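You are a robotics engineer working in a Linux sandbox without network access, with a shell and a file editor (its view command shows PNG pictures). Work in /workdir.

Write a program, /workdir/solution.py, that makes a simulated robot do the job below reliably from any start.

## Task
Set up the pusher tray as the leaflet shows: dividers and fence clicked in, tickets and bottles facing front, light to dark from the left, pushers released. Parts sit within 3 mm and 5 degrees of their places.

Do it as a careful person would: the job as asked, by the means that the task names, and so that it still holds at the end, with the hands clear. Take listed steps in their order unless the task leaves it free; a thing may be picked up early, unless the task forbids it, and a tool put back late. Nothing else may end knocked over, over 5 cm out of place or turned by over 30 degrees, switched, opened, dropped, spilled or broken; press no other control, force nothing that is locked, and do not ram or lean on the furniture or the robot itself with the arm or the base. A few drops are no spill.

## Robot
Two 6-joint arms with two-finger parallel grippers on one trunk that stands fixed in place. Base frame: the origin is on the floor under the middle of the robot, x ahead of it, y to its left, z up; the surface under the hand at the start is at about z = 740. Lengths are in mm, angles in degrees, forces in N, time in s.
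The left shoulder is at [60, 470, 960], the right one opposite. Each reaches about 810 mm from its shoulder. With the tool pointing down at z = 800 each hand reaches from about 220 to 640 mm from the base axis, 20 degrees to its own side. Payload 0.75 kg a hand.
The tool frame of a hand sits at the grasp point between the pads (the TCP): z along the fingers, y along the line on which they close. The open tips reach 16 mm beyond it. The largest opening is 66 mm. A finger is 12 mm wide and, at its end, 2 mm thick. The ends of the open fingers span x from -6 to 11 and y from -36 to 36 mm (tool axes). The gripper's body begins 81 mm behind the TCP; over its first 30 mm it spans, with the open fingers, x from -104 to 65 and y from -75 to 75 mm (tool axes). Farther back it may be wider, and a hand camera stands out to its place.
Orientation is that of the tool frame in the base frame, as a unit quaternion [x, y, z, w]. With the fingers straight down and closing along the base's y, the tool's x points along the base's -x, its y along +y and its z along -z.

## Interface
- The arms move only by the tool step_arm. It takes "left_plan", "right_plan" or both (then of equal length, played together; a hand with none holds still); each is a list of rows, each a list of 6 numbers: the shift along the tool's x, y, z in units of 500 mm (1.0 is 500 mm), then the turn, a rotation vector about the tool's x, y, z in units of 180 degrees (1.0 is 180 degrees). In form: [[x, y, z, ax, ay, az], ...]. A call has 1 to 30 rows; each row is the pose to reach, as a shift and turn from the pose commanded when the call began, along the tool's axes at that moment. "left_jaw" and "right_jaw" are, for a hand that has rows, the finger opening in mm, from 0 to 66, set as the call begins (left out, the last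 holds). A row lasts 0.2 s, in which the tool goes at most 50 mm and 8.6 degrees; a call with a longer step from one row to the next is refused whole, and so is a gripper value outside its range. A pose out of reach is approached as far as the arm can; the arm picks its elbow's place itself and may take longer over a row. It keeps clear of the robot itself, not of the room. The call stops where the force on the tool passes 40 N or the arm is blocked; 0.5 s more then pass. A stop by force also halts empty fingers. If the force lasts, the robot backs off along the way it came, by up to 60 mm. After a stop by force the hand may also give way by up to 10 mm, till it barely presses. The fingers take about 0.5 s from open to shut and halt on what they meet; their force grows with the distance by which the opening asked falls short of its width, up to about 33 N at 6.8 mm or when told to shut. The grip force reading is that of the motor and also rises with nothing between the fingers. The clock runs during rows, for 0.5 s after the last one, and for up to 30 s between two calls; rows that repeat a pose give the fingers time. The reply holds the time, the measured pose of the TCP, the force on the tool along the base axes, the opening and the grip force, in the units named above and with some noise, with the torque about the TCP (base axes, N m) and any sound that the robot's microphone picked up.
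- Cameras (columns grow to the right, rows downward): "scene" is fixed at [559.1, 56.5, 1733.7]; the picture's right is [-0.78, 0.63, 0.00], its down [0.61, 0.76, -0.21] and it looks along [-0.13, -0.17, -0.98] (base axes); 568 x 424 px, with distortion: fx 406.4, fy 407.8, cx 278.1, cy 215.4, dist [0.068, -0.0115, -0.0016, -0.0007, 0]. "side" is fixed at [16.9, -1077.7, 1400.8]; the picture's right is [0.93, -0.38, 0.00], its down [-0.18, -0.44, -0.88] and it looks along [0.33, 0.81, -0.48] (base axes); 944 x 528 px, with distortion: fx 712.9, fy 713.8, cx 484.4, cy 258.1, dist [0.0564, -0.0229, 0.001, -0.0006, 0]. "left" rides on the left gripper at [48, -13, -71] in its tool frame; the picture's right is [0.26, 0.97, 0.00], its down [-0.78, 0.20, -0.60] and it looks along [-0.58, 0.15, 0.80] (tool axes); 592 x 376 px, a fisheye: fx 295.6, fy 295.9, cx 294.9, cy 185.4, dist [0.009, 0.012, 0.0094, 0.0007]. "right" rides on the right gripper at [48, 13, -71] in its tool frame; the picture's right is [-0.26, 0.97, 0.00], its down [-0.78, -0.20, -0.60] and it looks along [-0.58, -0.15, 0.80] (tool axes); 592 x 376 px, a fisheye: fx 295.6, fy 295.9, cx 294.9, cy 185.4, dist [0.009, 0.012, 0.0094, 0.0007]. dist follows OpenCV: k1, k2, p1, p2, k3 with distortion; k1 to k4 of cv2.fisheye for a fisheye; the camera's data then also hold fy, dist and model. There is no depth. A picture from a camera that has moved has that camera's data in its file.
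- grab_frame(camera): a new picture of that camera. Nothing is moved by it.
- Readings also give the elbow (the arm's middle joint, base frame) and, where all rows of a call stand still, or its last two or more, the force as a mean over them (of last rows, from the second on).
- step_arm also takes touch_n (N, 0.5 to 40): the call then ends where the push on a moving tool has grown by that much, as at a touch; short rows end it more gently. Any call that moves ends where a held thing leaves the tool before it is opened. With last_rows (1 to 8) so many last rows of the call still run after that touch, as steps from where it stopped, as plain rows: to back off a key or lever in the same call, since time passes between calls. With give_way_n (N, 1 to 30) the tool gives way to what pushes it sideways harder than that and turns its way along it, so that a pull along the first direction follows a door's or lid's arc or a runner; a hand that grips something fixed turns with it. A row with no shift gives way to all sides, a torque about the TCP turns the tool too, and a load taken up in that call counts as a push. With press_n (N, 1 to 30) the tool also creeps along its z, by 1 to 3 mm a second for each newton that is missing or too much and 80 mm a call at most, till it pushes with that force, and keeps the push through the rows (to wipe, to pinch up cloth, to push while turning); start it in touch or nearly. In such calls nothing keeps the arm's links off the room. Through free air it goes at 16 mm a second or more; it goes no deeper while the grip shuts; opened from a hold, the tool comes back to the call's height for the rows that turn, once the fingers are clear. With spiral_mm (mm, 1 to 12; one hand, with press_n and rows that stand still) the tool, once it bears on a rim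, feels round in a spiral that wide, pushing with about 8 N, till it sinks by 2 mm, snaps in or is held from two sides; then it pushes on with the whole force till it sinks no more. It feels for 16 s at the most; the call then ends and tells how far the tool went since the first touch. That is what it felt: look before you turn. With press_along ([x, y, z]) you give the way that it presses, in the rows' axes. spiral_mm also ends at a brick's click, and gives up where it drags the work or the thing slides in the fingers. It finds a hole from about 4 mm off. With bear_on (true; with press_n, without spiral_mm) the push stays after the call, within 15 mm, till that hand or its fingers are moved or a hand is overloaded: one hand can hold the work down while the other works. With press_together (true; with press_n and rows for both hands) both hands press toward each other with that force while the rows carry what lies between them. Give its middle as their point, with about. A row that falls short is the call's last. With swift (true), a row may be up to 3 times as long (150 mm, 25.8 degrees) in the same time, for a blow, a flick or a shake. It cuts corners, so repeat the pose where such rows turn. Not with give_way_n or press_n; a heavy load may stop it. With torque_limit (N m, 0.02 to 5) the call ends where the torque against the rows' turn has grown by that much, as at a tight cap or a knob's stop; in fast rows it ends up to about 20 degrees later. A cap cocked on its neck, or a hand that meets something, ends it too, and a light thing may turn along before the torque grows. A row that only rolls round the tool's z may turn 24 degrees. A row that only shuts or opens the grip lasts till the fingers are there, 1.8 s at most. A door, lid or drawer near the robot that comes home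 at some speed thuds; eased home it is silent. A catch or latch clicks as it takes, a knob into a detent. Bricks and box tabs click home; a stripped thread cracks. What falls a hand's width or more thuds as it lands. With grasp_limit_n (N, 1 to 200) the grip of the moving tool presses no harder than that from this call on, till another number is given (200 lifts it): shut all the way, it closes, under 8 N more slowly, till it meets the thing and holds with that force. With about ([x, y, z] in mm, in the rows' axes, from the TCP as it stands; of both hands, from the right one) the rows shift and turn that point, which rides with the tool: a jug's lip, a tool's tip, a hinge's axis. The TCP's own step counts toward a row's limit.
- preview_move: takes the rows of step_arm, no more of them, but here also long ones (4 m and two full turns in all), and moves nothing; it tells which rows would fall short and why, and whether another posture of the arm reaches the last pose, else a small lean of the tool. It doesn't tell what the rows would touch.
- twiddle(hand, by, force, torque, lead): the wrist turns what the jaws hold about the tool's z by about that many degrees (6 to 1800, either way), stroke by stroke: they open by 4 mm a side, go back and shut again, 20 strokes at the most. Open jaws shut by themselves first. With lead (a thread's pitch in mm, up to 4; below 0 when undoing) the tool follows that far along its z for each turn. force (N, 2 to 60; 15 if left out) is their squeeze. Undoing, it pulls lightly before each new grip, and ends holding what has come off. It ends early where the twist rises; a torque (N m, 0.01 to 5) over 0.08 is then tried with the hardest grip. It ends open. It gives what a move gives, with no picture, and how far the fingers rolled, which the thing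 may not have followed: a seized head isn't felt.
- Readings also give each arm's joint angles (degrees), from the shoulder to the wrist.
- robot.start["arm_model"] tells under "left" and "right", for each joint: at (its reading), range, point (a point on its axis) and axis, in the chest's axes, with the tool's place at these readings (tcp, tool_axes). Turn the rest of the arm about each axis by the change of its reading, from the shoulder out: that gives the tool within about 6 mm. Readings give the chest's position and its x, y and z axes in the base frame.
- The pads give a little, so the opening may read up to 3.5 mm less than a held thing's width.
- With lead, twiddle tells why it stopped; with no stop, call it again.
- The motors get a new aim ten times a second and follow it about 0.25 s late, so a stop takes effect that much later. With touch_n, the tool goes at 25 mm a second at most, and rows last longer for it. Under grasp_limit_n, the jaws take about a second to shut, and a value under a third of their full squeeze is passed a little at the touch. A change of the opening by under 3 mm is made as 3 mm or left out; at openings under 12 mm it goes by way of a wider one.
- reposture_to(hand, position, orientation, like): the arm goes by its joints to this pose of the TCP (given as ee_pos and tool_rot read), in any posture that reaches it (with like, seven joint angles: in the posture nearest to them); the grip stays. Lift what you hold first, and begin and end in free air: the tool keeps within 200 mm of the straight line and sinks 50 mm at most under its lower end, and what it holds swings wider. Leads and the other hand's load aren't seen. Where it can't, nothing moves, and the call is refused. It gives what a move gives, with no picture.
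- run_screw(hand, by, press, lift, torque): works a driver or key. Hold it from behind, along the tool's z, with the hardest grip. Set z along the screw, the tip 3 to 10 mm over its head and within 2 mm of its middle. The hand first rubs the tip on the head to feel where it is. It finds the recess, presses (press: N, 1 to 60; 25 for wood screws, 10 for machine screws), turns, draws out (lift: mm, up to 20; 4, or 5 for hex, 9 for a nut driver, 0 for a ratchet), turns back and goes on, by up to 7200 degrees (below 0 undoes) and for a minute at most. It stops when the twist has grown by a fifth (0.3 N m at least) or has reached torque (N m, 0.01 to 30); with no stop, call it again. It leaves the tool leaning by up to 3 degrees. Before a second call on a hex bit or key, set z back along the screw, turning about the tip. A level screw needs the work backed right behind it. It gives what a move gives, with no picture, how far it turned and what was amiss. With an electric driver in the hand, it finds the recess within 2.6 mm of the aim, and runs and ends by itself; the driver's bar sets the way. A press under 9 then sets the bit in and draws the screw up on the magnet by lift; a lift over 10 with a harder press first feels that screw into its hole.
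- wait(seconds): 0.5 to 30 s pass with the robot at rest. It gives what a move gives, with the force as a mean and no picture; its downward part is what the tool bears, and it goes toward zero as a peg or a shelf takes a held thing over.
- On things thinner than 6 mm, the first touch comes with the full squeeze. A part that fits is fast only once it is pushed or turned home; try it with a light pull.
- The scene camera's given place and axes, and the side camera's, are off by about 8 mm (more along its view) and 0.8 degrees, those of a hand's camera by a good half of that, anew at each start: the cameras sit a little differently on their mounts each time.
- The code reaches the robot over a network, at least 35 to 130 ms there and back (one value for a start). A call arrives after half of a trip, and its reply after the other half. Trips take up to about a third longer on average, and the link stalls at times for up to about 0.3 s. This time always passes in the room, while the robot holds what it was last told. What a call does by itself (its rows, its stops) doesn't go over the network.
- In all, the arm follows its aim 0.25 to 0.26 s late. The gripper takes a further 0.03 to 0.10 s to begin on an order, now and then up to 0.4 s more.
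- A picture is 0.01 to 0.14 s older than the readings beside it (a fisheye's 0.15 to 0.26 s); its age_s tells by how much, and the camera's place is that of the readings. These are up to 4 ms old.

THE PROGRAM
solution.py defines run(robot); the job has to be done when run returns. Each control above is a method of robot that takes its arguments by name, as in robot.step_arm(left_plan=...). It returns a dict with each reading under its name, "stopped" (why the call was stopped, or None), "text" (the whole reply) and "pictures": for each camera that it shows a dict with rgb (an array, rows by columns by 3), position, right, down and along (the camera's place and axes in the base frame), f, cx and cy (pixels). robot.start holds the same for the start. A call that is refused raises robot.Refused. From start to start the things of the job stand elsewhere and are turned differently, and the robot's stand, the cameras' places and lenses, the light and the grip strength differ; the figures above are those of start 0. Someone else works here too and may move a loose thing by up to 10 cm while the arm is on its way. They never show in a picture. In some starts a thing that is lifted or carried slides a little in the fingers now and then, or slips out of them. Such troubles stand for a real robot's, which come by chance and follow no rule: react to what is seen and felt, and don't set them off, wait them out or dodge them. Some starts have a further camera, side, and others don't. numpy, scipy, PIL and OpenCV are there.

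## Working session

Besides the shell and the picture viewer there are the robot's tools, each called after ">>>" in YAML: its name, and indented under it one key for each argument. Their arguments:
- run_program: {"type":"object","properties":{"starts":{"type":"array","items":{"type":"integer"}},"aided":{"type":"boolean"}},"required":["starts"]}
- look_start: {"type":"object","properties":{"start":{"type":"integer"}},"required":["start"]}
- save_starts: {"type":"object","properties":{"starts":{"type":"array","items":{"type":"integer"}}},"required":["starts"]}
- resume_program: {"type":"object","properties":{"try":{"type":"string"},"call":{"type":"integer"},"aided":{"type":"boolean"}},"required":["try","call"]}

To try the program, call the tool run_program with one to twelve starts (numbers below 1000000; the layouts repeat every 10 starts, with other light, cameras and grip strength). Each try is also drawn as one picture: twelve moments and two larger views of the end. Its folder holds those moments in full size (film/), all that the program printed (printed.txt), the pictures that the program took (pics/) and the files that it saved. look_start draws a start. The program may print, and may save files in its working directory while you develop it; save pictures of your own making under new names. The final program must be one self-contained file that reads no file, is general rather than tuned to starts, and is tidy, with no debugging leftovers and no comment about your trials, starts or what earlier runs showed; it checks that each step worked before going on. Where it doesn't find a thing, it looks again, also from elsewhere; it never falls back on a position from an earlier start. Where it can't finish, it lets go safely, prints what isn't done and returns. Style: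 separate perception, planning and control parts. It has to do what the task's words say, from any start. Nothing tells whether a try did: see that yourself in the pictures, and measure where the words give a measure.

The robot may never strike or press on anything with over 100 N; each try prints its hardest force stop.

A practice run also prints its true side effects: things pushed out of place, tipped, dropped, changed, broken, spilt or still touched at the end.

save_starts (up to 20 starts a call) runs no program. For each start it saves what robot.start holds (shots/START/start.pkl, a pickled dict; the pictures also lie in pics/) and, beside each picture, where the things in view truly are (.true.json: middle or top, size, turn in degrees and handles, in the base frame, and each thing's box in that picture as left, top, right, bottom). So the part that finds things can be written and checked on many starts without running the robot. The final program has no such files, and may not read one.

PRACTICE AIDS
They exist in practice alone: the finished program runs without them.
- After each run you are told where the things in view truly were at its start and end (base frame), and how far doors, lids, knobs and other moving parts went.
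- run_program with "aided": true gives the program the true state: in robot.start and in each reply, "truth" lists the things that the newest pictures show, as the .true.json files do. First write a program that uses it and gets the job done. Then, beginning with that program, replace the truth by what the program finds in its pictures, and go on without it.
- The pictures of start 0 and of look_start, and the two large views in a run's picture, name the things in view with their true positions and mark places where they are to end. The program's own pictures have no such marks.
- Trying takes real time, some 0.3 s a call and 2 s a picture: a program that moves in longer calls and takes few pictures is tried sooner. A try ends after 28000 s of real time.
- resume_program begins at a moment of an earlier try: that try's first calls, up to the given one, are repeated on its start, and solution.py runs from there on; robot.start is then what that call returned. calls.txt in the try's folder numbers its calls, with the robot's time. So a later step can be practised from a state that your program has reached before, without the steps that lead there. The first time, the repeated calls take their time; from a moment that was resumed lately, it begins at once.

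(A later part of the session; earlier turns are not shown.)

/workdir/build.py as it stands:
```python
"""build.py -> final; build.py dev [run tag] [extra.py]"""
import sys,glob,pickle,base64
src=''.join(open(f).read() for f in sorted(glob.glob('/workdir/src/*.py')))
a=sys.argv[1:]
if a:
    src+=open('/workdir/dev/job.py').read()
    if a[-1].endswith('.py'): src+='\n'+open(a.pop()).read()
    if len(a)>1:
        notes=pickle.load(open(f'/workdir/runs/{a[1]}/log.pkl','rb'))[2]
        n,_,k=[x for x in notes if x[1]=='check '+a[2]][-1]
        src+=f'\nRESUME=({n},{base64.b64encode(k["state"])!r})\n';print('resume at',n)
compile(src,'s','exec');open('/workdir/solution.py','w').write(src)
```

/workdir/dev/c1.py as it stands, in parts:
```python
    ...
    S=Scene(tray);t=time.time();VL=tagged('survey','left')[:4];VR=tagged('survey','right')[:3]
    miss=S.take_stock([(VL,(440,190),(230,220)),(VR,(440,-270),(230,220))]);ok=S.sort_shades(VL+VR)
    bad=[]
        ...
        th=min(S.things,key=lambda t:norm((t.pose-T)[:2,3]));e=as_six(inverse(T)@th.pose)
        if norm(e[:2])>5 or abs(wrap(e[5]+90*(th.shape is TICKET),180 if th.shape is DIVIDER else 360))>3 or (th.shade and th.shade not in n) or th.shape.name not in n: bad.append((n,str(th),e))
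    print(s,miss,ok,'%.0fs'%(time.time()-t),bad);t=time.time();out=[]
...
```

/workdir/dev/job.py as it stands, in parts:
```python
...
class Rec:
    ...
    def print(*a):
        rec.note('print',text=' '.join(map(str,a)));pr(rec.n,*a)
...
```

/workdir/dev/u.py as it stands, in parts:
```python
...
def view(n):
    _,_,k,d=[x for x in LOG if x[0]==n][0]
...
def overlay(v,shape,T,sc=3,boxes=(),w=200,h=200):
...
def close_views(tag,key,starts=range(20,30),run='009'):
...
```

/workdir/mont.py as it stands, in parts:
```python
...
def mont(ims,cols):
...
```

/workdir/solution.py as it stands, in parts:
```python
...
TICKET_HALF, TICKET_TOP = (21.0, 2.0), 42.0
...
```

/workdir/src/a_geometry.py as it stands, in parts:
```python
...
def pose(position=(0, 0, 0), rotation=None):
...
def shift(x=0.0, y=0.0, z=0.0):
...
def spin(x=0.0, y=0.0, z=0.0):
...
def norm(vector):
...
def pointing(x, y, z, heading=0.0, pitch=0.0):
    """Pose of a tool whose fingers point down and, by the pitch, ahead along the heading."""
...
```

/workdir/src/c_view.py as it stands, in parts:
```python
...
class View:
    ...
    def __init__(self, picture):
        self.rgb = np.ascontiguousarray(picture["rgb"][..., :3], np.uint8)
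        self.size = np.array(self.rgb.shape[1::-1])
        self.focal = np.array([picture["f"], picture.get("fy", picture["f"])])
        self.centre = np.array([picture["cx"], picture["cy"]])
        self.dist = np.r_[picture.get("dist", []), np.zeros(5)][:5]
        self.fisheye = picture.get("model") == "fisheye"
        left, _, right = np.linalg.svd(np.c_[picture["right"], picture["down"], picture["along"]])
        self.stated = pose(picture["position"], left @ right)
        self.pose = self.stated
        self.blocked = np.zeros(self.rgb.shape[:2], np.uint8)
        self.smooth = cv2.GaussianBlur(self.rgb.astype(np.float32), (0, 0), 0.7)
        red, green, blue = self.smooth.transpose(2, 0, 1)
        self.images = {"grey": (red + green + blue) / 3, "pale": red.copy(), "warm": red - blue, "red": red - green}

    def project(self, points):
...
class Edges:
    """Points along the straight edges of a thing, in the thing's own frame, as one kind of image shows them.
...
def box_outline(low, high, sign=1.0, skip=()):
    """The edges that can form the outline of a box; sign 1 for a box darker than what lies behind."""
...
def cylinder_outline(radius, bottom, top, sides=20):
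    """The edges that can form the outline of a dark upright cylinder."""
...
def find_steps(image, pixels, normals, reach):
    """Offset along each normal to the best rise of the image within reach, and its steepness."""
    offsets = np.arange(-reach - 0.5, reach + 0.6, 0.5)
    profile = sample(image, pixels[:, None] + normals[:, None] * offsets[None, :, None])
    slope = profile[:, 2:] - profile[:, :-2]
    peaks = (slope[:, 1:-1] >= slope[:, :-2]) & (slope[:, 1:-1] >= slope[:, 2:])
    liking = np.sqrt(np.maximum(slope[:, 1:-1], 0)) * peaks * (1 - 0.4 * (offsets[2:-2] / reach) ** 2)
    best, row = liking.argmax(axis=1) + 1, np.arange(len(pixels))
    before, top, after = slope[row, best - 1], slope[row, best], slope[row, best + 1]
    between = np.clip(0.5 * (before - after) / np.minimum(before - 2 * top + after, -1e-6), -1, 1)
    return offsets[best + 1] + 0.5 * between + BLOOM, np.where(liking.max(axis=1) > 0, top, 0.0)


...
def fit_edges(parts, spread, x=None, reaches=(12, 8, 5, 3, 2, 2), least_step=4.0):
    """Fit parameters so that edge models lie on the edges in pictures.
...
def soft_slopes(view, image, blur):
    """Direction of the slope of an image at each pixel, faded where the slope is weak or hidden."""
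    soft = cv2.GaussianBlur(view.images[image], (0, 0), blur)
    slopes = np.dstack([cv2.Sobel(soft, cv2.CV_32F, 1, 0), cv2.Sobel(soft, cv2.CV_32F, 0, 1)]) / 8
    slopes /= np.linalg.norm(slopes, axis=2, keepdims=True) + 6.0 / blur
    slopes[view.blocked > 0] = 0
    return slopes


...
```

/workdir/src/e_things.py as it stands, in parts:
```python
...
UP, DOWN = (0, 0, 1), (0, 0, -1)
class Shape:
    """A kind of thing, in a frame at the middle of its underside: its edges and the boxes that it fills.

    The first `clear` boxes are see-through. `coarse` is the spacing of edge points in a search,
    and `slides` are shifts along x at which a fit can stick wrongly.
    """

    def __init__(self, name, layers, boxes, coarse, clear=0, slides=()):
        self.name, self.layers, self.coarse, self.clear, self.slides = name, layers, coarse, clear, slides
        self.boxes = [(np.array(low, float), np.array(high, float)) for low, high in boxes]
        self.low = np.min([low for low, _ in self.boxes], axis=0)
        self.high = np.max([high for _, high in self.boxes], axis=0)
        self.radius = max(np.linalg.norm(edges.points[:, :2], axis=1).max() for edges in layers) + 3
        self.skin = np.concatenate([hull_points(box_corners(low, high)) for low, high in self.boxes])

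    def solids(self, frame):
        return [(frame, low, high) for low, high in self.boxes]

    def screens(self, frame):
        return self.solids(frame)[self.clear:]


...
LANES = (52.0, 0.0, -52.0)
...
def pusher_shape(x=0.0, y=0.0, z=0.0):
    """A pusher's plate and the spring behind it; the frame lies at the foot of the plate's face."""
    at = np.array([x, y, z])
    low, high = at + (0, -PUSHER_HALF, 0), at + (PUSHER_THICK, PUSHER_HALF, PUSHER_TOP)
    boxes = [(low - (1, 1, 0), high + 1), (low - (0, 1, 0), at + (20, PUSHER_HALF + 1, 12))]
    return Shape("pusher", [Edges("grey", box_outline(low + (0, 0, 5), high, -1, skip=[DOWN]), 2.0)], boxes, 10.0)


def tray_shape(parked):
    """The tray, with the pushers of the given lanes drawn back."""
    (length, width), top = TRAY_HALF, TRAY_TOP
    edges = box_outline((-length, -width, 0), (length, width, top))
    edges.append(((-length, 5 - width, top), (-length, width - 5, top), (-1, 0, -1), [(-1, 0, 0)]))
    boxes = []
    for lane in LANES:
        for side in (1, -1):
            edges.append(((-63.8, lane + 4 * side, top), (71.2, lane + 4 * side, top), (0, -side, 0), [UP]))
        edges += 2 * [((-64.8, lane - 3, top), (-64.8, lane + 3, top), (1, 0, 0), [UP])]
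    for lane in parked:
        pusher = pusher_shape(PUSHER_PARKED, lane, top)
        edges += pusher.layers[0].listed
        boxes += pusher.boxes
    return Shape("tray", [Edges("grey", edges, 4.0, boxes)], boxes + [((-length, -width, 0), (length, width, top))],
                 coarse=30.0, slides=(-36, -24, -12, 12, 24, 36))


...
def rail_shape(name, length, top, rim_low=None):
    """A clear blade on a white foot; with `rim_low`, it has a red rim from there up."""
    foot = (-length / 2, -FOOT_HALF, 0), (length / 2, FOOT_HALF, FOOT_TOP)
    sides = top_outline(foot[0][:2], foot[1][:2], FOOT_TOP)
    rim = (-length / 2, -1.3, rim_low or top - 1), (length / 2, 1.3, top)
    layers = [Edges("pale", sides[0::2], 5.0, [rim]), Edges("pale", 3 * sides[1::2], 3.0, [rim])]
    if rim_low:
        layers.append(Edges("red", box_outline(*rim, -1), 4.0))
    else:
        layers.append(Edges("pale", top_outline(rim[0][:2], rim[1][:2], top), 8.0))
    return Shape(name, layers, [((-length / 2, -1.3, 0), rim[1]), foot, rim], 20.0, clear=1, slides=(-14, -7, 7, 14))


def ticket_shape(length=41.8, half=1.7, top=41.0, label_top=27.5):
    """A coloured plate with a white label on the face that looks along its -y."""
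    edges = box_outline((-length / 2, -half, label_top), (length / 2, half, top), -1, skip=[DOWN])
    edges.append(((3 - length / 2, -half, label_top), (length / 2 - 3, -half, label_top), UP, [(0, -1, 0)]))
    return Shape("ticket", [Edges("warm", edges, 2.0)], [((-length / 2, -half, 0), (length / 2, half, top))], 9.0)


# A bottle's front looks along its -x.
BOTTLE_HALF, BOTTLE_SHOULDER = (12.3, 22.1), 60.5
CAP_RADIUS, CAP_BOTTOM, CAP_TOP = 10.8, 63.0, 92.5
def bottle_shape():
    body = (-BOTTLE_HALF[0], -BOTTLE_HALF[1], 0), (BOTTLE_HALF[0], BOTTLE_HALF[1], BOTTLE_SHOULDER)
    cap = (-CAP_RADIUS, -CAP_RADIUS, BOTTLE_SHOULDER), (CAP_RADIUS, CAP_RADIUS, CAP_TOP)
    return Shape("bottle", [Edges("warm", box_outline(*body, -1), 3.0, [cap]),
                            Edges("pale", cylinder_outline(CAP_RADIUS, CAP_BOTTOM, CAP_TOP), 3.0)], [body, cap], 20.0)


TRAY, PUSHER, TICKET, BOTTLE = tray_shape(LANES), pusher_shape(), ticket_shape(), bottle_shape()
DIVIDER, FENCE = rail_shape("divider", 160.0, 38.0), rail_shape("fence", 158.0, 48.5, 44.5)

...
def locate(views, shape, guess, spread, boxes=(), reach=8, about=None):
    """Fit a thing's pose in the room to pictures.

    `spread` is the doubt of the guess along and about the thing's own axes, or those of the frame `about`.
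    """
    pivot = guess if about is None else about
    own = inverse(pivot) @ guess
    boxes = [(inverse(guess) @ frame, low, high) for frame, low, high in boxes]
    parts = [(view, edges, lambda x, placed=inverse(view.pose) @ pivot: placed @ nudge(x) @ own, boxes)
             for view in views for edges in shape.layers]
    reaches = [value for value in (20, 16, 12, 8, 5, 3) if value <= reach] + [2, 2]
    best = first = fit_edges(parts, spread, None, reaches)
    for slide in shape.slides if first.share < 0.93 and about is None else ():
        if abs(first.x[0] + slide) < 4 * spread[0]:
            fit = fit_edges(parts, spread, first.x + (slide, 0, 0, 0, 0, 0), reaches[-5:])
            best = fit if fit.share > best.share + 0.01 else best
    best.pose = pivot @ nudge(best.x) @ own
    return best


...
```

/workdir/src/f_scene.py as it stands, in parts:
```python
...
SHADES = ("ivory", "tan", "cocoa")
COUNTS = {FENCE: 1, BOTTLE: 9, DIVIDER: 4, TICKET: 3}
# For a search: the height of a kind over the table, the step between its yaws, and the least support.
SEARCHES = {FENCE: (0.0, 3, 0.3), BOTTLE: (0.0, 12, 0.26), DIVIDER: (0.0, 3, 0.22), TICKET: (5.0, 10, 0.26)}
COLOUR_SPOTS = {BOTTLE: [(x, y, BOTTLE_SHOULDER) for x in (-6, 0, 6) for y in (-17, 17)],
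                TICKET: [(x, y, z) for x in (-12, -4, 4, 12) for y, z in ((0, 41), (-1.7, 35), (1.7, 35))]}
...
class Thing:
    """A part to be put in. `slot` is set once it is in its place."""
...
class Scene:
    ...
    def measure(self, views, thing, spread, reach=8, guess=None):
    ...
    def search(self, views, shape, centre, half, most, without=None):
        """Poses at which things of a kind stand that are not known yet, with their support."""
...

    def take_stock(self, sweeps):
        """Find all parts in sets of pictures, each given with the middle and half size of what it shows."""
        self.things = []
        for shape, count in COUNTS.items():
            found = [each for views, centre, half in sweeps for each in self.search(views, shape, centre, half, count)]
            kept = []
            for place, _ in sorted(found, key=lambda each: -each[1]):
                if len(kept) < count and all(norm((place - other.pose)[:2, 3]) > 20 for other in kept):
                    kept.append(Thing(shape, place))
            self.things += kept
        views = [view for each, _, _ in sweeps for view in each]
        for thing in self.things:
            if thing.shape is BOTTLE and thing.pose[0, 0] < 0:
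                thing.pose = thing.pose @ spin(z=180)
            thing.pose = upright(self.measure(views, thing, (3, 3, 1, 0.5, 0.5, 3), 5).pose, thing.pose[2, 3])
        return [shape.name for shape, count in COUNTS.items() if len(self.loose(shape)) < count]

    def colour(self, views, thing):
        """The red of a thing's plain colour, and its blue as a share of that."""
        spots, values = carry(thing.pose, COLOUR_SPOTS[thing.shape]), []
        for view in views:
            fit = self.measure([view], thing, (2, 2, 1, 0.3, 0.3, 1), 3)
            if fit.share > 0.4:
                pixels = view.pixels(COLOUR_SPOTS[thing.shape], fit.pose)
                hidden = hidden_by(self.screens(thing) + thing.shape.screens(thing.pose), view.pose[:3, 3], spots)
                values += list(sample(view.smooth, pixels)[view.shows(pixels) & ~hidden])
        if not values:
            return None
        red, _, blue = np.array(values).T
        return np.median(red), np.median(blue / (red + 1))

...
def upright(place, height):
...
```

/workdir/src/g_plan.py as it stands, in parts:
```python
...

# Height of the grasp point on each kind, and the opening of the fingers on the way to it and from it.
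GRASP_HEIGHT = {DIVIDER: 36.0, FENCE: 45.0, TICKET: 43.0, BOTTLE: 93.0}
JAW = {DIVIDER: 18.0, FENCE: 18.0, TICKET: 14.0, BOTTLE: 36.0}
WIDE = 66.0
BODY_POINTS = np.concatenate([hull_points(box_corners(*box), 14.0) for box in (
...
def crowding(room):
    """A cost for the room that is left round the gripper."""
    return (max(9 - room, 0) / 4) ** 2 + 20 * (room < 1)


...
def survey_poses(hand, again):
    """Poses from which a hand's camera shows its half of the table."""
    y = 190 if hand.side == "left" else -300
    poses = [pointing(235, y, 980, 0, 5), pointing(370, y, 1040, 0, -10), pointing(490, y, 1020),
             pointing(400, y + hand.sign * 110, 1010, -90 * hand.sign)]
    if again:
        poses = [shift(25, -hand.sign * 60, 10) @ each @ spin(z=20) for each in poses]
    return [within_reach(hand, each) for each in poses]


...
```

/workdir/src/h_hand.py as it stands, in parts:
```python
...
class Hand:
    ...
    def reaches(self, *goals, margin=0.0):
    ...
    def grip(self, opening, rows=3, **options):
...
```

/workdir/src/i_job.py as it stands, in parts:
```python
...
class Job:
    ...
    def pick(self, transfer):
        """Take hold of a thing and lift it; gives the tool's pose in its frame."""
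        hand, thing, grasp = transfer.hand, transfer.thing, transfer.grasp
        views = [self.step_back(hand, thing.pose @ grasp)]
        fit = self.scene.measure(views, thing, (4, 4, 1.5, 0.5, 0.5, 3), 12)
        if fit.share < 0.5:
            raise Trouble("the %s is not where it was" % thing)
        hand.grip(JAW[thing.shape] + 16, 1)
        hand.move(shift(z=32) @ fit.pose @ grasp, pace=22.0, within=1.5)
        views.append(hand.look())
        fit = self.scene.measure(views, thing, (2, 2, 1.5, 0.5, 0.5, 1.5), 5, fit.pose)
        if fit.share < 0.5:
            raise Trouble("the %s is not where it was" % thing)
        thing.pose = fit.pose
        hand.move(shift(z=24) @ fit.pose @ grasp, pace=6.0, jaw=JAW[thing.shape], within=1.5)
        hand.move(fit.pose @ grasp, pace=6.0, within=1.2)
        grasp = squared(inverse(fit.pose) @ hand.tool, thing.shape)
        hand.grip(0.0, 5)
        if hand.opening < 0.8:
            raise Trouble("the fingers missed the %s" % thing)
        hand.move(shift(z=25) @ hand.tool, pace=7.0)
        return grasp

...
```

```bash
cd /workdir && python3 - <<'E'
s=open('src/c_view.py').read()
s=s.replace('''    slope = profile[:, 2:] - profile[:, :-2]
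''','''    slope = np.atleast_3d(profile[:, 2:] - profile[:, :-2]).max(axis=2)
''').replace('''        self.images = {"grey": (red + green + blue) / 3, "pale": red.copy(), "warm": red - blue, "red": red - green}
''','''        self.images = {"grey": (red + green + blue) / 3, "pale": red.copy(), "warm": red - blue, "red": red - green,
                       "warm or pale": np.dstack([red - blue, 0.4 * red])}
''').replace("soft = cv2.GaussianBlur(view.images[image], (0, 0), blur)","soft = cv2.GaussianBlur(np.atleast_3d(view.images[image])[..., 0], (0, 0), blur)")
s=s.replace('''"""Offset along each normal to the best rise of the image within reach, and its steepness."""''','''"""Offset along each normal to the best rise of any of the image's layers within reach, and its steepness."""''')
open('src/c_view.py','w').write(s)
s=open('src/e_things.py').read()
a=s.index('def ticket_shape');b=s.index("# A bottle's front")
s=s[:a]+'''TICKET_HALF, TICKET_TOP, LABEL_TOP = (20.9, 1.7), 41.0, 27.5
RACK_PLACES = (-70.0, 0.0, 70.0)


def ticket_shape(name, places):
    """Coloured plates in a row, each with a white label on the face that looks along -y."""
    (length, half), outline, labels = TICKET_HALF, [], []
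    for x in places:
        outline += box_outline((x - length, -half, LABEL_TOP), (x + length, half, TICKET_TOP), -1, skip=[DOWN])
        labels.append(((x + 3 - length, -half, LABEL_TOP), (x + length - 3, -half, LABEL_TOP), UP, [(0, -1, 0)]))
    boxes = [((x - length, -half, 0), (x + length, half, TICKET_TOP)) for x in places]
    return Shape(name, [Edges("warm or pale", outline, 2.0), Edges("warm", labels, 3.0)], boxes, 12.0)


'''+s[b:]
s=s.replace('''TRAY, PUSHER, TICKET, BOTTLE = tray_shape(LANES), pusher_shape(), ticket_shape(), bottle_shape()
''','''TRAY, PUSHER, BOTTLE = tray_shape(LANES), pusher_shape(), bottle_shape()
TICKET, RACK = ticket_shape("ticket", [0.0]), ticket_shape("row of tickets", RACK_PLACES)
''')
open('src/e_things.py','w').write(s)
E
cat > dev/c2.py <<'E'
exec(open('/workdir/dev/u.py').read())
C=[(v,T@spin(z=-90)) for v,T in close_views('ticket','ticket')];C2=[(v,T@spin(z=-90)) for v,T in close_views('ticket side','ticket')]
for k in(0,.25,.4,.7):
  for CC in(C,C2):
    R={}
    for v,T in CC:
        v.images['warm or pale'][...,1]=k*v.images['pale'];f=locate([v],TICKET,T,(3,3,1.5,1.5,.4,2))
        n=min(v.all,key=lambda a:norm((a[1]-T)[:3,3]))[0][0];R.setdefault(n,[]).append(np.r_[f.share,f.x[:3],f.x[5]])
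    print(k,*['%s %.2f min %.2f m%s s%s'%(n,np.mean(r,0)[0],np.min(r,0)[0],np.mean(r,0)[1:].round(1),np.std(r,0)[1:].round(1)) for n,r in R.items()])
ims=[]
for v,T in C2[2::3][:5]+C[2::3][:5]: ims.append(overlay(v,TICKET,locate([v],TICKET,T,(3,3,1.5,1.5,.4,2)).pose,sc=3,w=110,h=130))
cv2.imwrite('v/a.png',mont(ims,5))
E
python3 dev/c2.py
```

```text
0 i 1.00 min 0.98 m[ 0.1  0.2 -0.1  0.1] s[0.6 1.2 0.4 0.3] t 0.97 min 0.67 m[ 0.4  1.  -0.3  0.1] s[0.7 0.8 0.3 0.3] c 0.84 min 0.57 m[ 0.3  0.2 -0.8  0. ] s[0.5 1.1 0.4 0.2]
0 i 0.81 min 0.27 m[ 0.9 -0.7  0.   0. ] s[0.7 1.  0.2 0.2] t 0.98 min 0.92 m[ 0.9 -0.7 -0.   0.1] s[0.5 0.8 0.2 0.3] c 0.63 min 0.24 m[ 0.9 -0.2 -0.   0.1] s[0.4 0.8 0.2 0.3]
0.25 i 1.00 min 0.98 m[ 0.1  0.2 -0.1  0.1] s[0.6 1.2 0.4 0.3] t 0.97 min 0.67 m[ 0.4  1.  -0.3  0.1] s[0.7 0.8 0.3 0.3] c 0.84 min 0.57 m[ 0.3  0.2 -0.8  0. ] s[0.5 1.1 0.4 0.3]
0.25 i 0.87 min 0.27 m[ 0.7 -0.8  0.   0.1] s[0.7 0.9 0.2 0.3] t 0.98 min 0.92 m[ 0.9 -0.7 -0.   0.1] s[0.5 0.8 0.2 0.3] c 0.63 min 0.24 m[ 0.9 -0.2 -0.   0.1] s[0.4 0.8 0.2 0.3]
0.4 i 1.00 min 0.98 m[ 0.1  0.2 -0.1  0.1] s[0.6 1.2 0.4 0.3] t 0.97 min 0.67 m[ 0.4  1.  -0.3  0.1] s[0.7 0.8 0.3 0.3] c 0.84 min 0.57 m[ 0.3  0.2 -0.8  0. ] s[0.5 1.1 0.4 0.3]
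0.4 i 0.90 min 0.29 m[ 0.6 -0.9  0.1  0.2] s[0.6 1.  0.2 0.3] t 0.98 min 0.92 m[ 0.9 -0.7 -0.   0.1] s[0.5 0.8 0.2 0.3] c 0.63 min 0.24 m[ 0.9 -0.2 -0.   0.1] s[0.4 0.8 0.2 0.3]
0.7 i 1.00 min 0.98 m[ 0.1  0.2 -0.2 -0. ] s[0.6 1.2 0.4 0.3] t 0.97 min 0.67 m[ 0.4  1.  -0.3  0.1] s[0.7 0.8 0.3 0.3] c 0.84 min 0.57 m[ 0.3  0.2 -0.8  0. ] s[0.5 1.1 0.4 0.3]
0.7 i 0.89 min 0.29 m[ 0.5 -0.9  0.1  0.1] s[0.6 1.  0.2 0.3] t 0.99 min 0.94 m[ 0.8 -0.7  0.   0.1] s[0.6 0.8 0.2 0.3] c 0.65 min 0.24 m[ 0.9 -0.2 -0.1  0.1] s[0.4 0.8 0.2 0.3]
```

View /workdir/v/a.png

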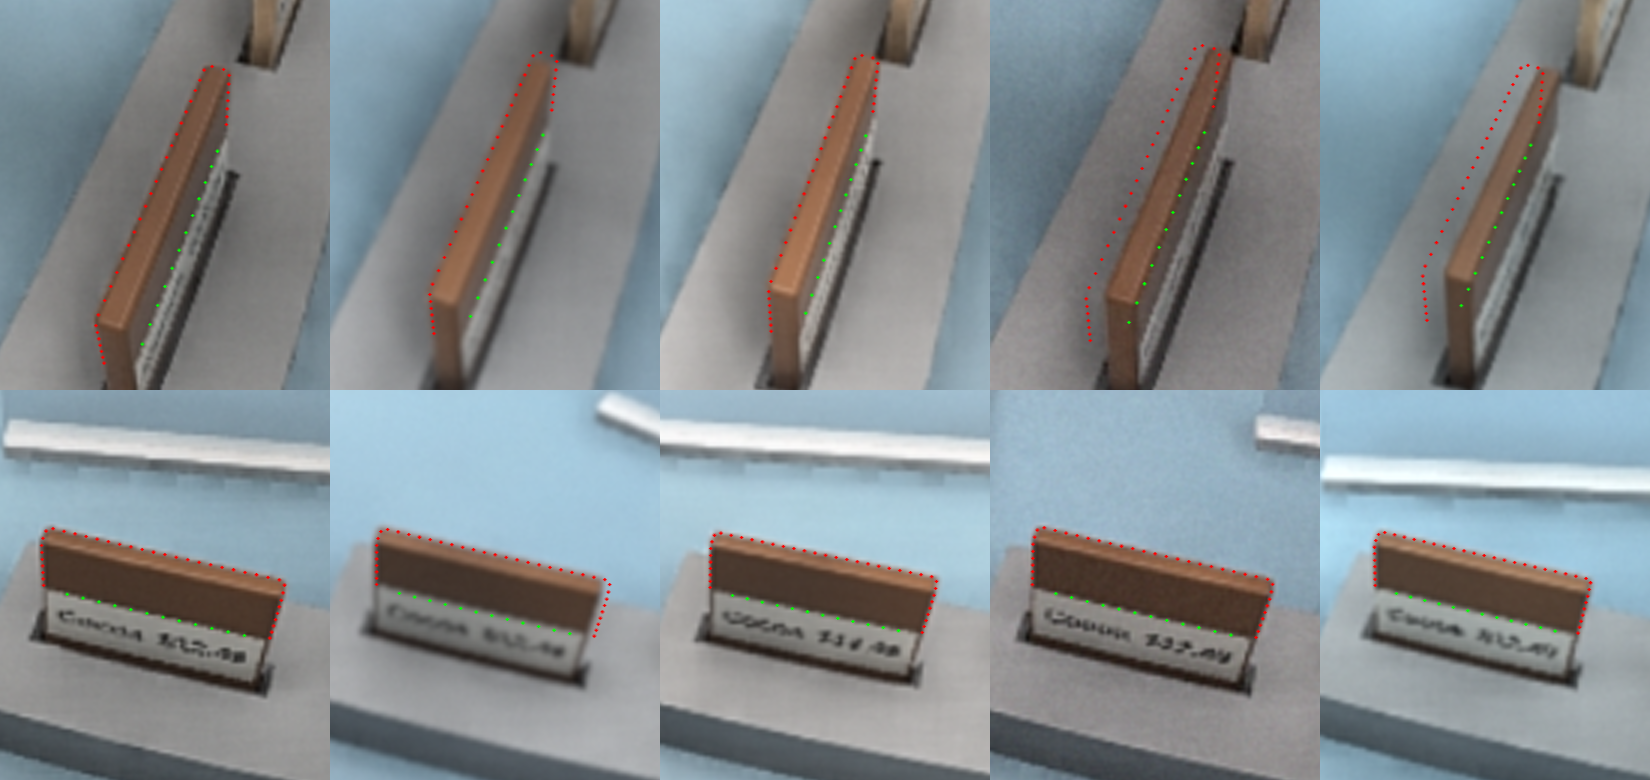

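```bash
cd /workdir && python3 - <<'E'
s=open('src/e_things.py').read()
s=s.replace('''    and `slides` are shifts along x at which a fit can stick wrongly.
    """

    def __init__(self, name, layers, boxes, coarse, clear=0, slides=()):
        self.name, self.layers, self.coarse, self.clear, self.slides = name, layers, coarse, clear, slides
''','''    and `slides` tells for some of the six axes by how much a fit can stick wrongly.
    """

    def __init__(self, name, layers, boxes, coarse, slides, clear=0):
        self.name, self.layers, self.coarse, self.clear = name, layers, coarse, clear
        self.slides = [sense * size * np.eye(6)[axis] for axis in slides for size in slides[axis] for sense in (1, -1)]
''')
s=s.replace('''    return Shape("pusher", [Edges("grey", box_outline(low + (0, 0, 5), high, -1, skip=[DOWN]), 2.0)], boxes, 10.0)''','''    edges = Edges("grey", box_outline(low + (0, 0, 5), high, -1, skip=[DOWN]), 2.0)
    return Shape("pusher", [edges], boxes, 10.0, {0: (4,)})''')
s=s.replace("coarse=30.0, slides=(-36, -24, -12, 12, 24, 36))","30.0, {0: (12, 24, 36)})")
s=s.replace("20.0, clear=1, slides=(-14, -7, 7, 14))","20.0, {0: (7, 14), 1: (3,)}, clear=1)")
s=s.replace('''Edges("warm", labels, 3.0)], boxes, 12.0)''','''Edges("warm", labels, 3.0)], boxes, 12.0,
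                 {0: (3,), 1: (2, 4)})''')
s=s.replace('''    return Shape("bottle", [Edges("warm", box_outline(*body, -1), 3.0, [cap]),
                            Edges("pale", cylinder_outline(CAP_RADIUS, CAP_BOTTOM, CAP_TOP), 3.0)], [body, cap], 20.0)''','''    layers = [Edges("warm", box_outline(*body, -1), 3.0, [cap]),
              Edges("pale", cylinder_outline(CAP_RADIUS, CAP_BOTTOM, CAP_TOP), 3.0)]
    return Shape("bottle", layers, [body, cap], 20.0, {0: (4,), 5: (10, 22)})''')
s=s.replace('''    for slide in shape.slides if first.share < 0.93 and about is None else ():
        if abs(first.x[0] + slide) < 4 * spread[0]:
            fit = fit_edges(parts, spread, first.x + (slide, 0, 0, 0, 0, 0), reaches[-5:])
''','''    for slide in shape.slides if about is None else ():
        if best.share < 0.93 and (np.abs(first.x + slide) < 4 * np.array(spread))[slide != 0].all():
            fit = fit_edges(parts, spread, first.x + slide, reaches[-5:])
''')
open('src/e_things.py','w').write(s)
s=open('src/f_scene.py').read()
s=s.replace('''COUNTS = {FENCE: 1, BOTTLE: 9, DIVIDER: 4, TICKET: 3}
# For a search: the height of a kind over the table, the step between its yaws, and the least support.
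SEARCHES = {FENCE: (0.0, 3, 0.3), BOTTLE: (0.0, 12, 0.26), DIVIDER: (0.0, 3, 0.22), TICKET: (5.0, 10, 0.26)}
''','''COUNTS = {FENCE: 1, BOTTLE: 9, DIVIDER: 4, RACK: 1}
# For a search: the height of a kind over the table, the step between its yaws, and the least support.
SEARCHES = {FENCE: (0.0, 3, 0.3), BOTTLE: (0.0, 12, 0.26), DIVIDER: (0.0, 3, 0.22), RACK: (5.0, 3, 0.24),
            TICKET: (5.0, 10, 0.26)}
''')
a=s.index('    def take_stock');b=s.index('    def colour')
s=s[:a]+'''    def take_stock(self, sweeps):
        """Find all parts in sets of pictures, each with the middle and half size of what it shows; tells what lacks."""
        self.things, lacking = [], []
        for shape, count in COUNTS.items():
            found = [each for views, centre, half in sweeps for each in self.search(views, shape, centre, half, count)]
            kept = []
            for place, _ in sorted(found, key=lambda each: -each[1]):
                if len(kept) < count and all(norm((place - other)[:2, 3]) > 20 for other in kept):
                    kept.append(place)
            lacking += [shape.name] * (count - len(kept))
            if shape is RACK:
                shape, kept = TICKET, [place @ shift(x) for place in kept for x in RACK_PLACES]
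            self.things += [Thing(shape, place @ spin(z=180 * (shape is BOTTLE and place[0, 0] < 0))) for place in kept]
        views = [view for each, _, _ in sweeps for view in each]
        for thing in self.things:
            spread = (3, 3, 1, 0.5, 0.5, 8 if thing.shape is BOTTLE else 1.5)
            thing.pose = upright(self.measure(views, thing, spread, 5).pose, thing.pose[2, 3])
        return lacking

'''+s[b:]
s=s.replace('''            if fit.share > 0.4:
''','''            if fit.share > 0.3:
''')
open('src/f_scene.py','w').write(s)
s=open('src/g_plan.py').read()
s=s.replace('''# Height of the grasp point on each kind, and the opening of the fingers on the way to it and from it.
GRASP_HEIGHT = {DIVIDER: 36.0, FENCE: 45.0, TICKET: 43.0, BOTTLE: 93.0}
JAW = {DIVIDER: 18.0, FENCE: 18.0, TICKET: 14.0, BOTTLE: 36.0}
''','''# Height of the grasp point on each kind, and the opening of the fingers that leaves it free.
GRASP_HEIGHT = {DIVIDER: 36.0, FENCE: 45.0, TICKET: 45.0, BOTTLE: 93.0}
JAW = {DIVIDER: 16.0, FENCE: 16.0, TICKET: 10.0, BOTTLE: 34.0}
''')
s=s.replace("return (max(9 - room, 0) / 4) ** 2 + 20 * (room < 1)","return (max(8 - room, 0) / 5) ** 2 + 20 * (room < 1)")
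s=s.replace('''    poses = [pointing(235, y, 980, 0, 5), pointing(370, y, 1040, 0, -10), pointing(490, y, 1020),
             pointing(400, y + hand.sign * 110, 1010, -90 * hand.sign)]''','''    poses = [pointing(200, y, 950), pointing(290, y, 1020, 0, -10), pointing(390, y, 1040, 0, -10),
             pointing(490, y, 1020), pointing(360, y + hand.sign * 130, 1000, -90 * hand.sign)]''')
open('src/g_plan.py','w').write(s)
s=open('src/i_job.py').read()
s=s.replace("hand.grip(JAW[thing.shape] + 16, 1)","hand.grip(JAW[thing.shape] + 18, 1)").replace("pace=6.0, jaw=JAW[thing.shape], within=1.5","pace=6.0, jaw=max(JAW[thing.shape], 16.0), within=1.5")
s=s.replace("(4, 4, 1.5, 0.5, 0.5, 3), 12)","(4, 4, 1.5, 0.5, 0.5, 8 if thing.shape is BOTTLE else 3), 12)")
open('src/i_job.py','w').write(s)
E
sed -i "s/ok=S.sort_shades(VL+VR)/ok=not miss and S.sort_shades(VL+VR)/; s/bad.append((n,str(th),e))/bad.append((str(th),e[[0,1,5]].round()))/" dev/c1.py
(python3 dev/c1.py 20 21 22 23 24 > v/o1 2>&1 & python3 dev/c1.py 25 26 27 28 29 > v/o2 2>&1; wait); cat v/o1 v/o2
```

```text
20 [] True 48s [('ivory bottle', array([-0., -1.,  3.])), ('ivory bottle', array([ 0., -0., -5.])), ('cocoa bottle', array([ 1., -2.,  3.])), ('cocoa bottle', array([-1., -1., -3.]))]
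   R p35 a20 c9 | L>1 p20 c7 | R p25 c1 | L p40 c3 | L p20 c1 | L p20 c1 | L p25 c4 | L p15 c2 | L p5 c1 | R p0 h0 c0 | R p0 h0 c0 | R p0 h0 c0 | R p10 h0 c0 | R p0 h0 c0 | R p15 h0 c0 | R p15 h0 c0 | R p10 h0 c0 | R p0 h0 c0 3s
21 [] True 43s []
   L>1 p30 c8 | R p15 c0 | L>1 p30 c8 | R p15 c0 | L p45 c5 | L p30 c1 | L p25 c1 | L p25 c6 | R p10 c1 | L p5 c1 | R p0 h0 c0 | R p0 h0 c0 | R p0 h0 c0 | R p0 h0 c0 | R p0 h0 c0 | R p0 h0 c0 | R p5 h0 c0 | R p0 h0 c0 | R p0 h0 c0 4s
22 ['bottle'] False 42s [('bottle', array([66.,  2., 42.]))]
   L>2 p35 c9 | R p30 c1 | L>2 p35 c9 | R p30 c1 | L p35 c2 | L p15 c0 | L p15 c0 | NONE cocoa ticket | NONE tan ticket | NONE ivory ticket | NONE ivory bottle 1 | NONE tan bottle 1 | NONE cocoa bottle 1 | NONE ivory bottle 2 | NONE tan bottle 2 | NONE cocoa bottle 2 | NONE ivory bottle 3 | NONE tan bottle 3 | NONE cocoa bottle 3 2s
23 [] True 39s [('tan bottle', array([-0., -0.,  3.])), ('cocoa bottle', array([1., 0., 4.]))]
   L>2 p35 c8 | R p10 c0 | L p45 c6 | L p35 c2 | L p20 c0 | L p15 c0 | L p25 c2 | L p10 c1 | L p0 c1 | R p10 h10 c0 | R p0 h0 c0 | R p0 h0 c0 | R p15 h10 c1 | R p0 h0 c0 | R p0 h0 c0 | R p20 h10 c1 | R p5 h0 c0 | R p0 h0 c0 2s
24 [] True 35s [('cocoa bottle', array([-3., -0., -6.])), ('cocoa bottle', array([0., 1., 5.]))]
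   L>1 p10 c7 | R p20 c0 | L>1 p10 c7 | R p20 c0 | L p35 c3 | L p10 c0 | L p20 c1 | L p25 c4 | L p15 c2 | L p5 c1 | R p0 h0 c0 | R p0 h0 c0 | R p0 h0 c0 | R p5 h0 c0 | R p0 h0 c0 | R p0 h0 c0 | R p10 h0 c0 | R p0 h0 c0 | R p0 h0 c0 3s
25 [] True 48s [('ivory bottle', array([-3.,  0.,  5.])), ('cocoa bottle', array([-0., -1., 14.]))]
   L>1 p25 c8 | R p25 c1 | L>1 p15 c7 | R p25 c1 | L p40 c3 | L p15 c1 | L p20 c0 | L p25 c4 | L p15 c2 | L p5 c1 | R p5 h0 c0 | R p0 h0 c0 | R p0 h0 c0 | R p10 h0 c0 | R p0 h0 c0 | R p0 h0 c0 | R p15 h0 c0 | R p5 h0 c0 | R p0 h0 c0 3s
26 [] True 41s [('cocoa bottle', array([ -1.,  -0., -10.]))]
   L>2 p25 c7 | R p5 c0 | L p40 c4 | L p25 c1 | L p15 c0 | L p10 c0 | L p20 c2 | L p5 c1 | L p0 c1 | R p5 h0 c0 | R p0 h0 c0 | R p0 h0 c0 | R p10 h0 c0 | R p0 h0 c0 | R p0 h0 c0 | R p15 h10 c1 | R p0 h0 c0 | R p0 h0 c0 2s
27 [] True 46s [('cocoa bottle', array([1., 0., 5.]))]
   R p45 a20 c7 | L>1 p35 c11 | R p40 c3 | L p45 a-10 c5 | L p40 c2 | L p35 c2 | L>t p15 c9 | R p0 c1 | L p25 c3 | L p15 c1 | R p15 h10 c1 | R p0 h0 c0 | R p0 h0 c0 | R p20 h10 c1 | R p5 h0 c0 | R p0 h0 c0 | R p25 h10 c1 | R p10 h0 c0 | R p0 h0 c0 3s
28 [] True 39s []
   L>2 p40 c10 | R p30 c2 | L>2 p40 c10 | R p30 c2 | L p40 c2 | L p25 c1 | L p20 c1 | L p25 c3 | L p15 c1 | L p0 c1 | R p25 h10 c1 | R p10 h0 c0 | R p0 h0 c0 | R p30 h10 c2 | R p15 h0 c0 | R p0 h0 c0 | R p25 h10 c3 | R p20 h0 c1 | R p5 h0 c0 3s
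29 ['bottle'] False 34s [('bottle', array([ 2., -1.,  3.])), ('bottle', array([3., 1., 4.])), ('bottle', array([-53., -37.,  15.]))]
   L>2 p30 c8 | R p15 c0 | L p45 c5 | L p30 c1 | L p10 c0 | L p15 c0 | NONE cocoa ticket | NONE tan ticket | NONE ivory ticket | NONE ivory bottle 1 | NONE tan bottle 1 | NONE cocoa bottle 1 | NONE ivory bottle 2 | NONE tan bottle 2 | NONE cocoa bottle 2 | NONE ivory bottle 3 | NONE tan bottle 3 | NONE cocoa bottle 3 1s
```

```bash
cd /workdir && python3 build.py dev && git add -A src dev/*.py build.py >/dev/null 2>&1; git commit -qm "job skeleton" 2>&1 | tail -1
```

```text
bash: line 82: git: command not found
```

>>> run_program:
  starts: [30,31,34]
  aided: true

```text
start 30: the program ran to its end; ended at 407 s after 262 calls; force stops 0; side effects: pt fence is still touched; picture: runs/010_start30/film.png
truly, at the start (base frame, mm): pusher tray middle [392.0, -78.0, 749.0], turned -89.0 degrees; ivory price ticket middle [304.0, 185.0, 766.0], turned -102.0 degrees; flat ivory foundation bottle middle [321.0, -239.0, 787.0], turned -73.0 degrees; flat ivory foundation bottle middle [421.0, -391.0, 787.0], turned -77.0 degrees; flat ivory foundation bottle middle [468.0, -303.0, 787.0], turned -112.0 degrees; tan price ticket middle [290.0, 117.0, 766.0], turned -102.0 degrees; flat tan foundation bottle middle [315.0, -303.0, 787.0], turned -100.0 degrees; flat tan foundation bottle middle [377.0, -241.0, 787.0], turned -86.0 degrees; flat tan foundation bottle middle [591.0, -313.0, 787.0], turned -78.0 degrees; cocoa price ticket middle [319.0, 254.0, 766.0], turned -102.0 degrees; flat cocoa foundation bottle middle [332.0, -377.0, 787.0], turned -74.0 degrees; flat cocoa foundation bottle middle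 [380.0, -310.0, 787.0], turned -77.0 degrees; flat cocoa foundation bottle middle [554.0, -189.0, 787.0], turned -91.0 degrees; lane divider middle [514.0, 277.0, 759.0], turned -67.0 degrees; lane divider middle [507.0, 207.0, 759.0], turned -84.0 degrees; lane divider middle [492.0, 149.0, 759.0], turned -95.0 degrees
truly, at the end (base frame, mm): pusher tray middle [392.0, -78.0, 749.0], turned -89.0 degrees; ivory price ticket middle [304.0, 185.0, 766.0], turned -102.0 degrees; flat ivory foundation bottle middle [321.0, -239.0, 787.0], turned -73.0 degrees; flat ivory foundation bottle middle [421.0, -391.0, 787.0], turned -77.0 degrees; flat ivory foundation bottle middle [468.0, -303.0, 787.0], turned -112.0 degrees; tan price ticket middle [290.0, 117.0, 766.0], turned -102.0 degrees; flat tan foundation bottle middle [315.0, -303.0, 787.0], turned -100.0 degrees; flat tan foundation bottle middle [377.0, -241.0, 787.0], turned -86.0 degrees; flat tan foundation bottle middle [591.0, -313.0, 787.0], turned -78.0 degrees; cocoa price ticket middle [319.0, 254.0, 766.0], turned -102.0 degrees; flat cocoa foundation bottle middle [332.0, -377.0, 787.0], turned -74.0 degrees; flat cocoa foundation bottle middle [380.0, -310.0, 787.0], turned -77.0 degrees; flat cocoa foundation bottle middle [554.0, -189.0, 787.0], turned -91.0 degrees; lane divider middle [408.0, 0.0, 771.0], turned -89.0 degrees; lane divider middle [409.0, -52.0, 771.0], turned -89.0 degrees; lane divider middle [410.0, -104.0, 771.0], turned -89.0 degrees
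262 ^^^^^^
  File "solution.py", line 1529, in w
    r=m(self,*a,**k)
  File "solution.py", line 1433, in fill
    self.put(transfer, self.pick(transfer), transfer.slot is slot)
    ~~~~~~~~^^^^^^^^^^^^^^^^^^^^^^^^^^^^^^^^^^^^^^^^^^^^^^^^^^^^^^
  File "solution.py", line 1407, in put
    self.click_in(hand, thing, goal)
    ~~~~~~~~~~~~~^^^^^^^^^^^^^^^^^^^
  File "solution.py", line 1424, in click_in
    raise Trouble("the %s did not click in" % thing)
<run_path>.Trouble: the fence did not click in

calls 262 cpu 73

start 31: the program ran to its end; ended at 689 s after 475 calls; force stops 0; side effects: pt ivory2 is still touched; picture: runs/010_start31/film.png
truly, at the start (base frame, mm): pusher tray middle [400.0, -94.0, 749.0], turned -91.0 degrees; ivory price ticket middle [275.0, 124.0, 766.0], turned -89.0 degrees; flat ivory foundation bottle middle [328.0, -238.0, 787.0], turned -90.0 degrees; flat ivory foundation bottle middle [414.0, -375.0, 787.0], turned -122.0 degrees; flat ivory foundation bottle middle [469.0, -305.0, 787.0], turned -82.0 degrees; tan price ticket middle [276.0, 54.0, 766.0], turned -89.0 degrees; flat tan foundation bottle middle [270.0, -233.0, 787.0], turned -82.0 degrees; flat tan foundation bottle middle [401.0, -229.0, 787.0], turned -79.0 degrees; flat tan foundation bottle middle [514.0, -396.0, 787.0], turned -90.0 degrees; cocoa price ticket middle [274.0, 194.0, 766.0], turned -89.0 degrees; flat cocoa foundation bottle middle [326.0, -333.0, 787.0], turned -106.0 degrees; flat cocoa foundation bottle middle [385.0, -299.0, 787.0], turned -80.0 degrees; flat cocoa foundation bottle middle [518.0, -233.0, 787.0], turned -83.0 degrees; lane divider middle [542.0, 259.0, 759.0], turned -88.0 degrees; lane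 divider middle [597.0, 192.0, 759.0], turned -96.0 degrees; lane divider middle [547.0, 145.0, 759.0], turned -92.0 degrees
truly, at the end (base frame, mm): pusher tray middle [400.0, -94.0, 749.0], turned -91.0 degrees; ivory price ticket middle [302.0, -39.0, 767.0], turned -91.0 degrees; flat ivory foundation bottle middle [339.0, -42.0, 805.0], turned -91.0 degrees; flat ivory foundation bottle middle [414.0, -375.0, 787.0], turned -122.0 degrees; flat ivory foundation bottle middle [380.0, -43.0, 843.0], turned -91.0 degrees; tan price ticket middle [301.0, -92.0, 767.0], turned -91.0 degrees; flat tan foundation bottle middle [270.0, -233.0, 787.0], turned -82.0 degrees; flat tan foundation bottle middle [338.0, -93.0, 805.0], turned -91.0 degrees; flat tan foundation bottle middle [514.0, -396.0, 787.0], turned -90.0 degrees; cocoa price ticket middle [300.0, -143.0, 767.0], turned -91.0 degrees; flat cocoa foundation bottle middle [326.0, -333.0, 787.0], turned -106.0 degrees; flat cocoa foundation bottle middle [338.0, -145.0, 805.0], turned -92.0 degrees; flat cocoa foundation bottle middle [518.0, -233.0, 787.0], turned -83.0 degrees; lane divider middle [418.0, -16.0, 771.0], turned -91.0 degrees; lane divider middle [418.0, -68.0, 771.0], turned -91.0 degrees; lane divider middle [417.0, -120.0, 771.0], turned -91.0 degrees
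475    r=m(self,*a,**k)
  File "solution.py", line 1433, in fill
    self.put(transfer, self.pick(transfer), transfer.slot is slot)
    ~~~~~~~~^^^^^^^^^^^^^^^^^^^^^^^^^^^^^^^^^^^^^^^^^^^^^^^^^^^^^^
  File "solution.py", line 1399, in put
    grasp, tray = self.sight(hand, thing, grasp, views, tray)
                  ~~~~~~~~~~^^^^^^^^^^^^^^^^^^^^^^^^^^^^^^^^^
  File "solution.py", line 1383, in sight
    raise Trouble("the tray is not where it was")
<run_path>.Trouble: the tray is not where it was

calls 475 cpu 87

start 34: the program ran to its end; ended at 929 s after 639 calls; force stops 0; side effects: none; picture: runs/010_start34/film.png
truly, at the start (base frame, mm): pusher tray middle [384.0, -68.0, 749.0], turned -79.0 degrees; ivory price ticket middle [301.0, 195.0, 766.0], turned -107.0 degrees; flat ivory foundation bottle middle [347.0, -238.0, 787.0], turned -78.0 degrees; flat ivory foundation bottle middle [422.0, -378.0, 787.0], turned -70.0 degrees; flat ivory foundation bottle middle [503.0, -308.0, 787.0], turned -68.0 degrees; tan price ticket middle [280.0, 129.0, 766.0], turned -107.0 degrees; flat tan foundation bottle middle [321.0, -319.0, 787.0], turned -89.0 degrees; flat tan foundation bottle middle [446.0, -242.0, 787.0], turned -71.0 degrees; flat tan foundation bottle middle [541.0, -413.0, 787.0], turned -75.0 degrees; cocoa price ticket middle [321.0, 262.0, 766.0], turned -107.0 degrees; flat cocoa foundation bottle middle [289.0, -403.0, 787.0], turned -110.0 degrees; flat cocoa foundation bottle middle [383.0, -307.0, 787.0], turned -81.0 degrees; flat cocoa foundation bottle middle [508.0, -244.0, 787.0], turned -93.0 degrees; lane divider middle [552.0, 285.0, 759.0], turned -101.0 degrees; lane divider middle [569.0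, 211.0, 759.0], turned -73.0 degrees; lane divider middle [522.0, 138.0, 759.0], turned -87.0 degrees
truly, at the end (base frame, mm): pusher tray middle [384.0, -68.0, 749.0], turned -79.0 degrees; ivory price ticket middle [277.0, -34.0, 767.0], turned -79.0 degrees; flat ivory foundation bottle middle [314.0, -27.0, 805.0], turned -82.0 degrees; flat ivory foundation bottle middle [370.0, -18.0, 805.0], turned -80.0 degrees; flat ivory foundation bottle middle [342.0, -22.0, 805.0], turned -80.0 degrees; tan price ticket middle [286.0, -87.0, 767.0], turned -79.0 degrees; flat tan foundation bottle middle [349.0, -75.0, 805.0], turned -80.0 degrees; flat tan foundation bottle middle [324.0, -80.0, 805.0], turned -80.0 degrees; flat tan foundation bottle middle [377.0, -70.0, 805.0], turned -80.0 degrees; cocoa price ticket middle [296.0, -137.0, 767.0], turned -79.0 degrees; flat cocoa foundation bottle middle [388.0, -120.0, 805.0], turned -80.0 degrees; flat cocoa foundation bottle middle [333.0, -132.0, 805.0], turned -80.0 degrees; flat cocoa foundation bottle middle [360.0, -124.0, 805.0], turned -79.0 degrees; lane divider middle [386.0, 12.0, 771.0], turned -79.0 degrees; lane divider middle [396.0, -39.0, 771.0], turned -79.0 degrees; lane divider middle [405.0, -90.0, 771.0], turned -79.0 degrees
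calls 639 cpu 97
```

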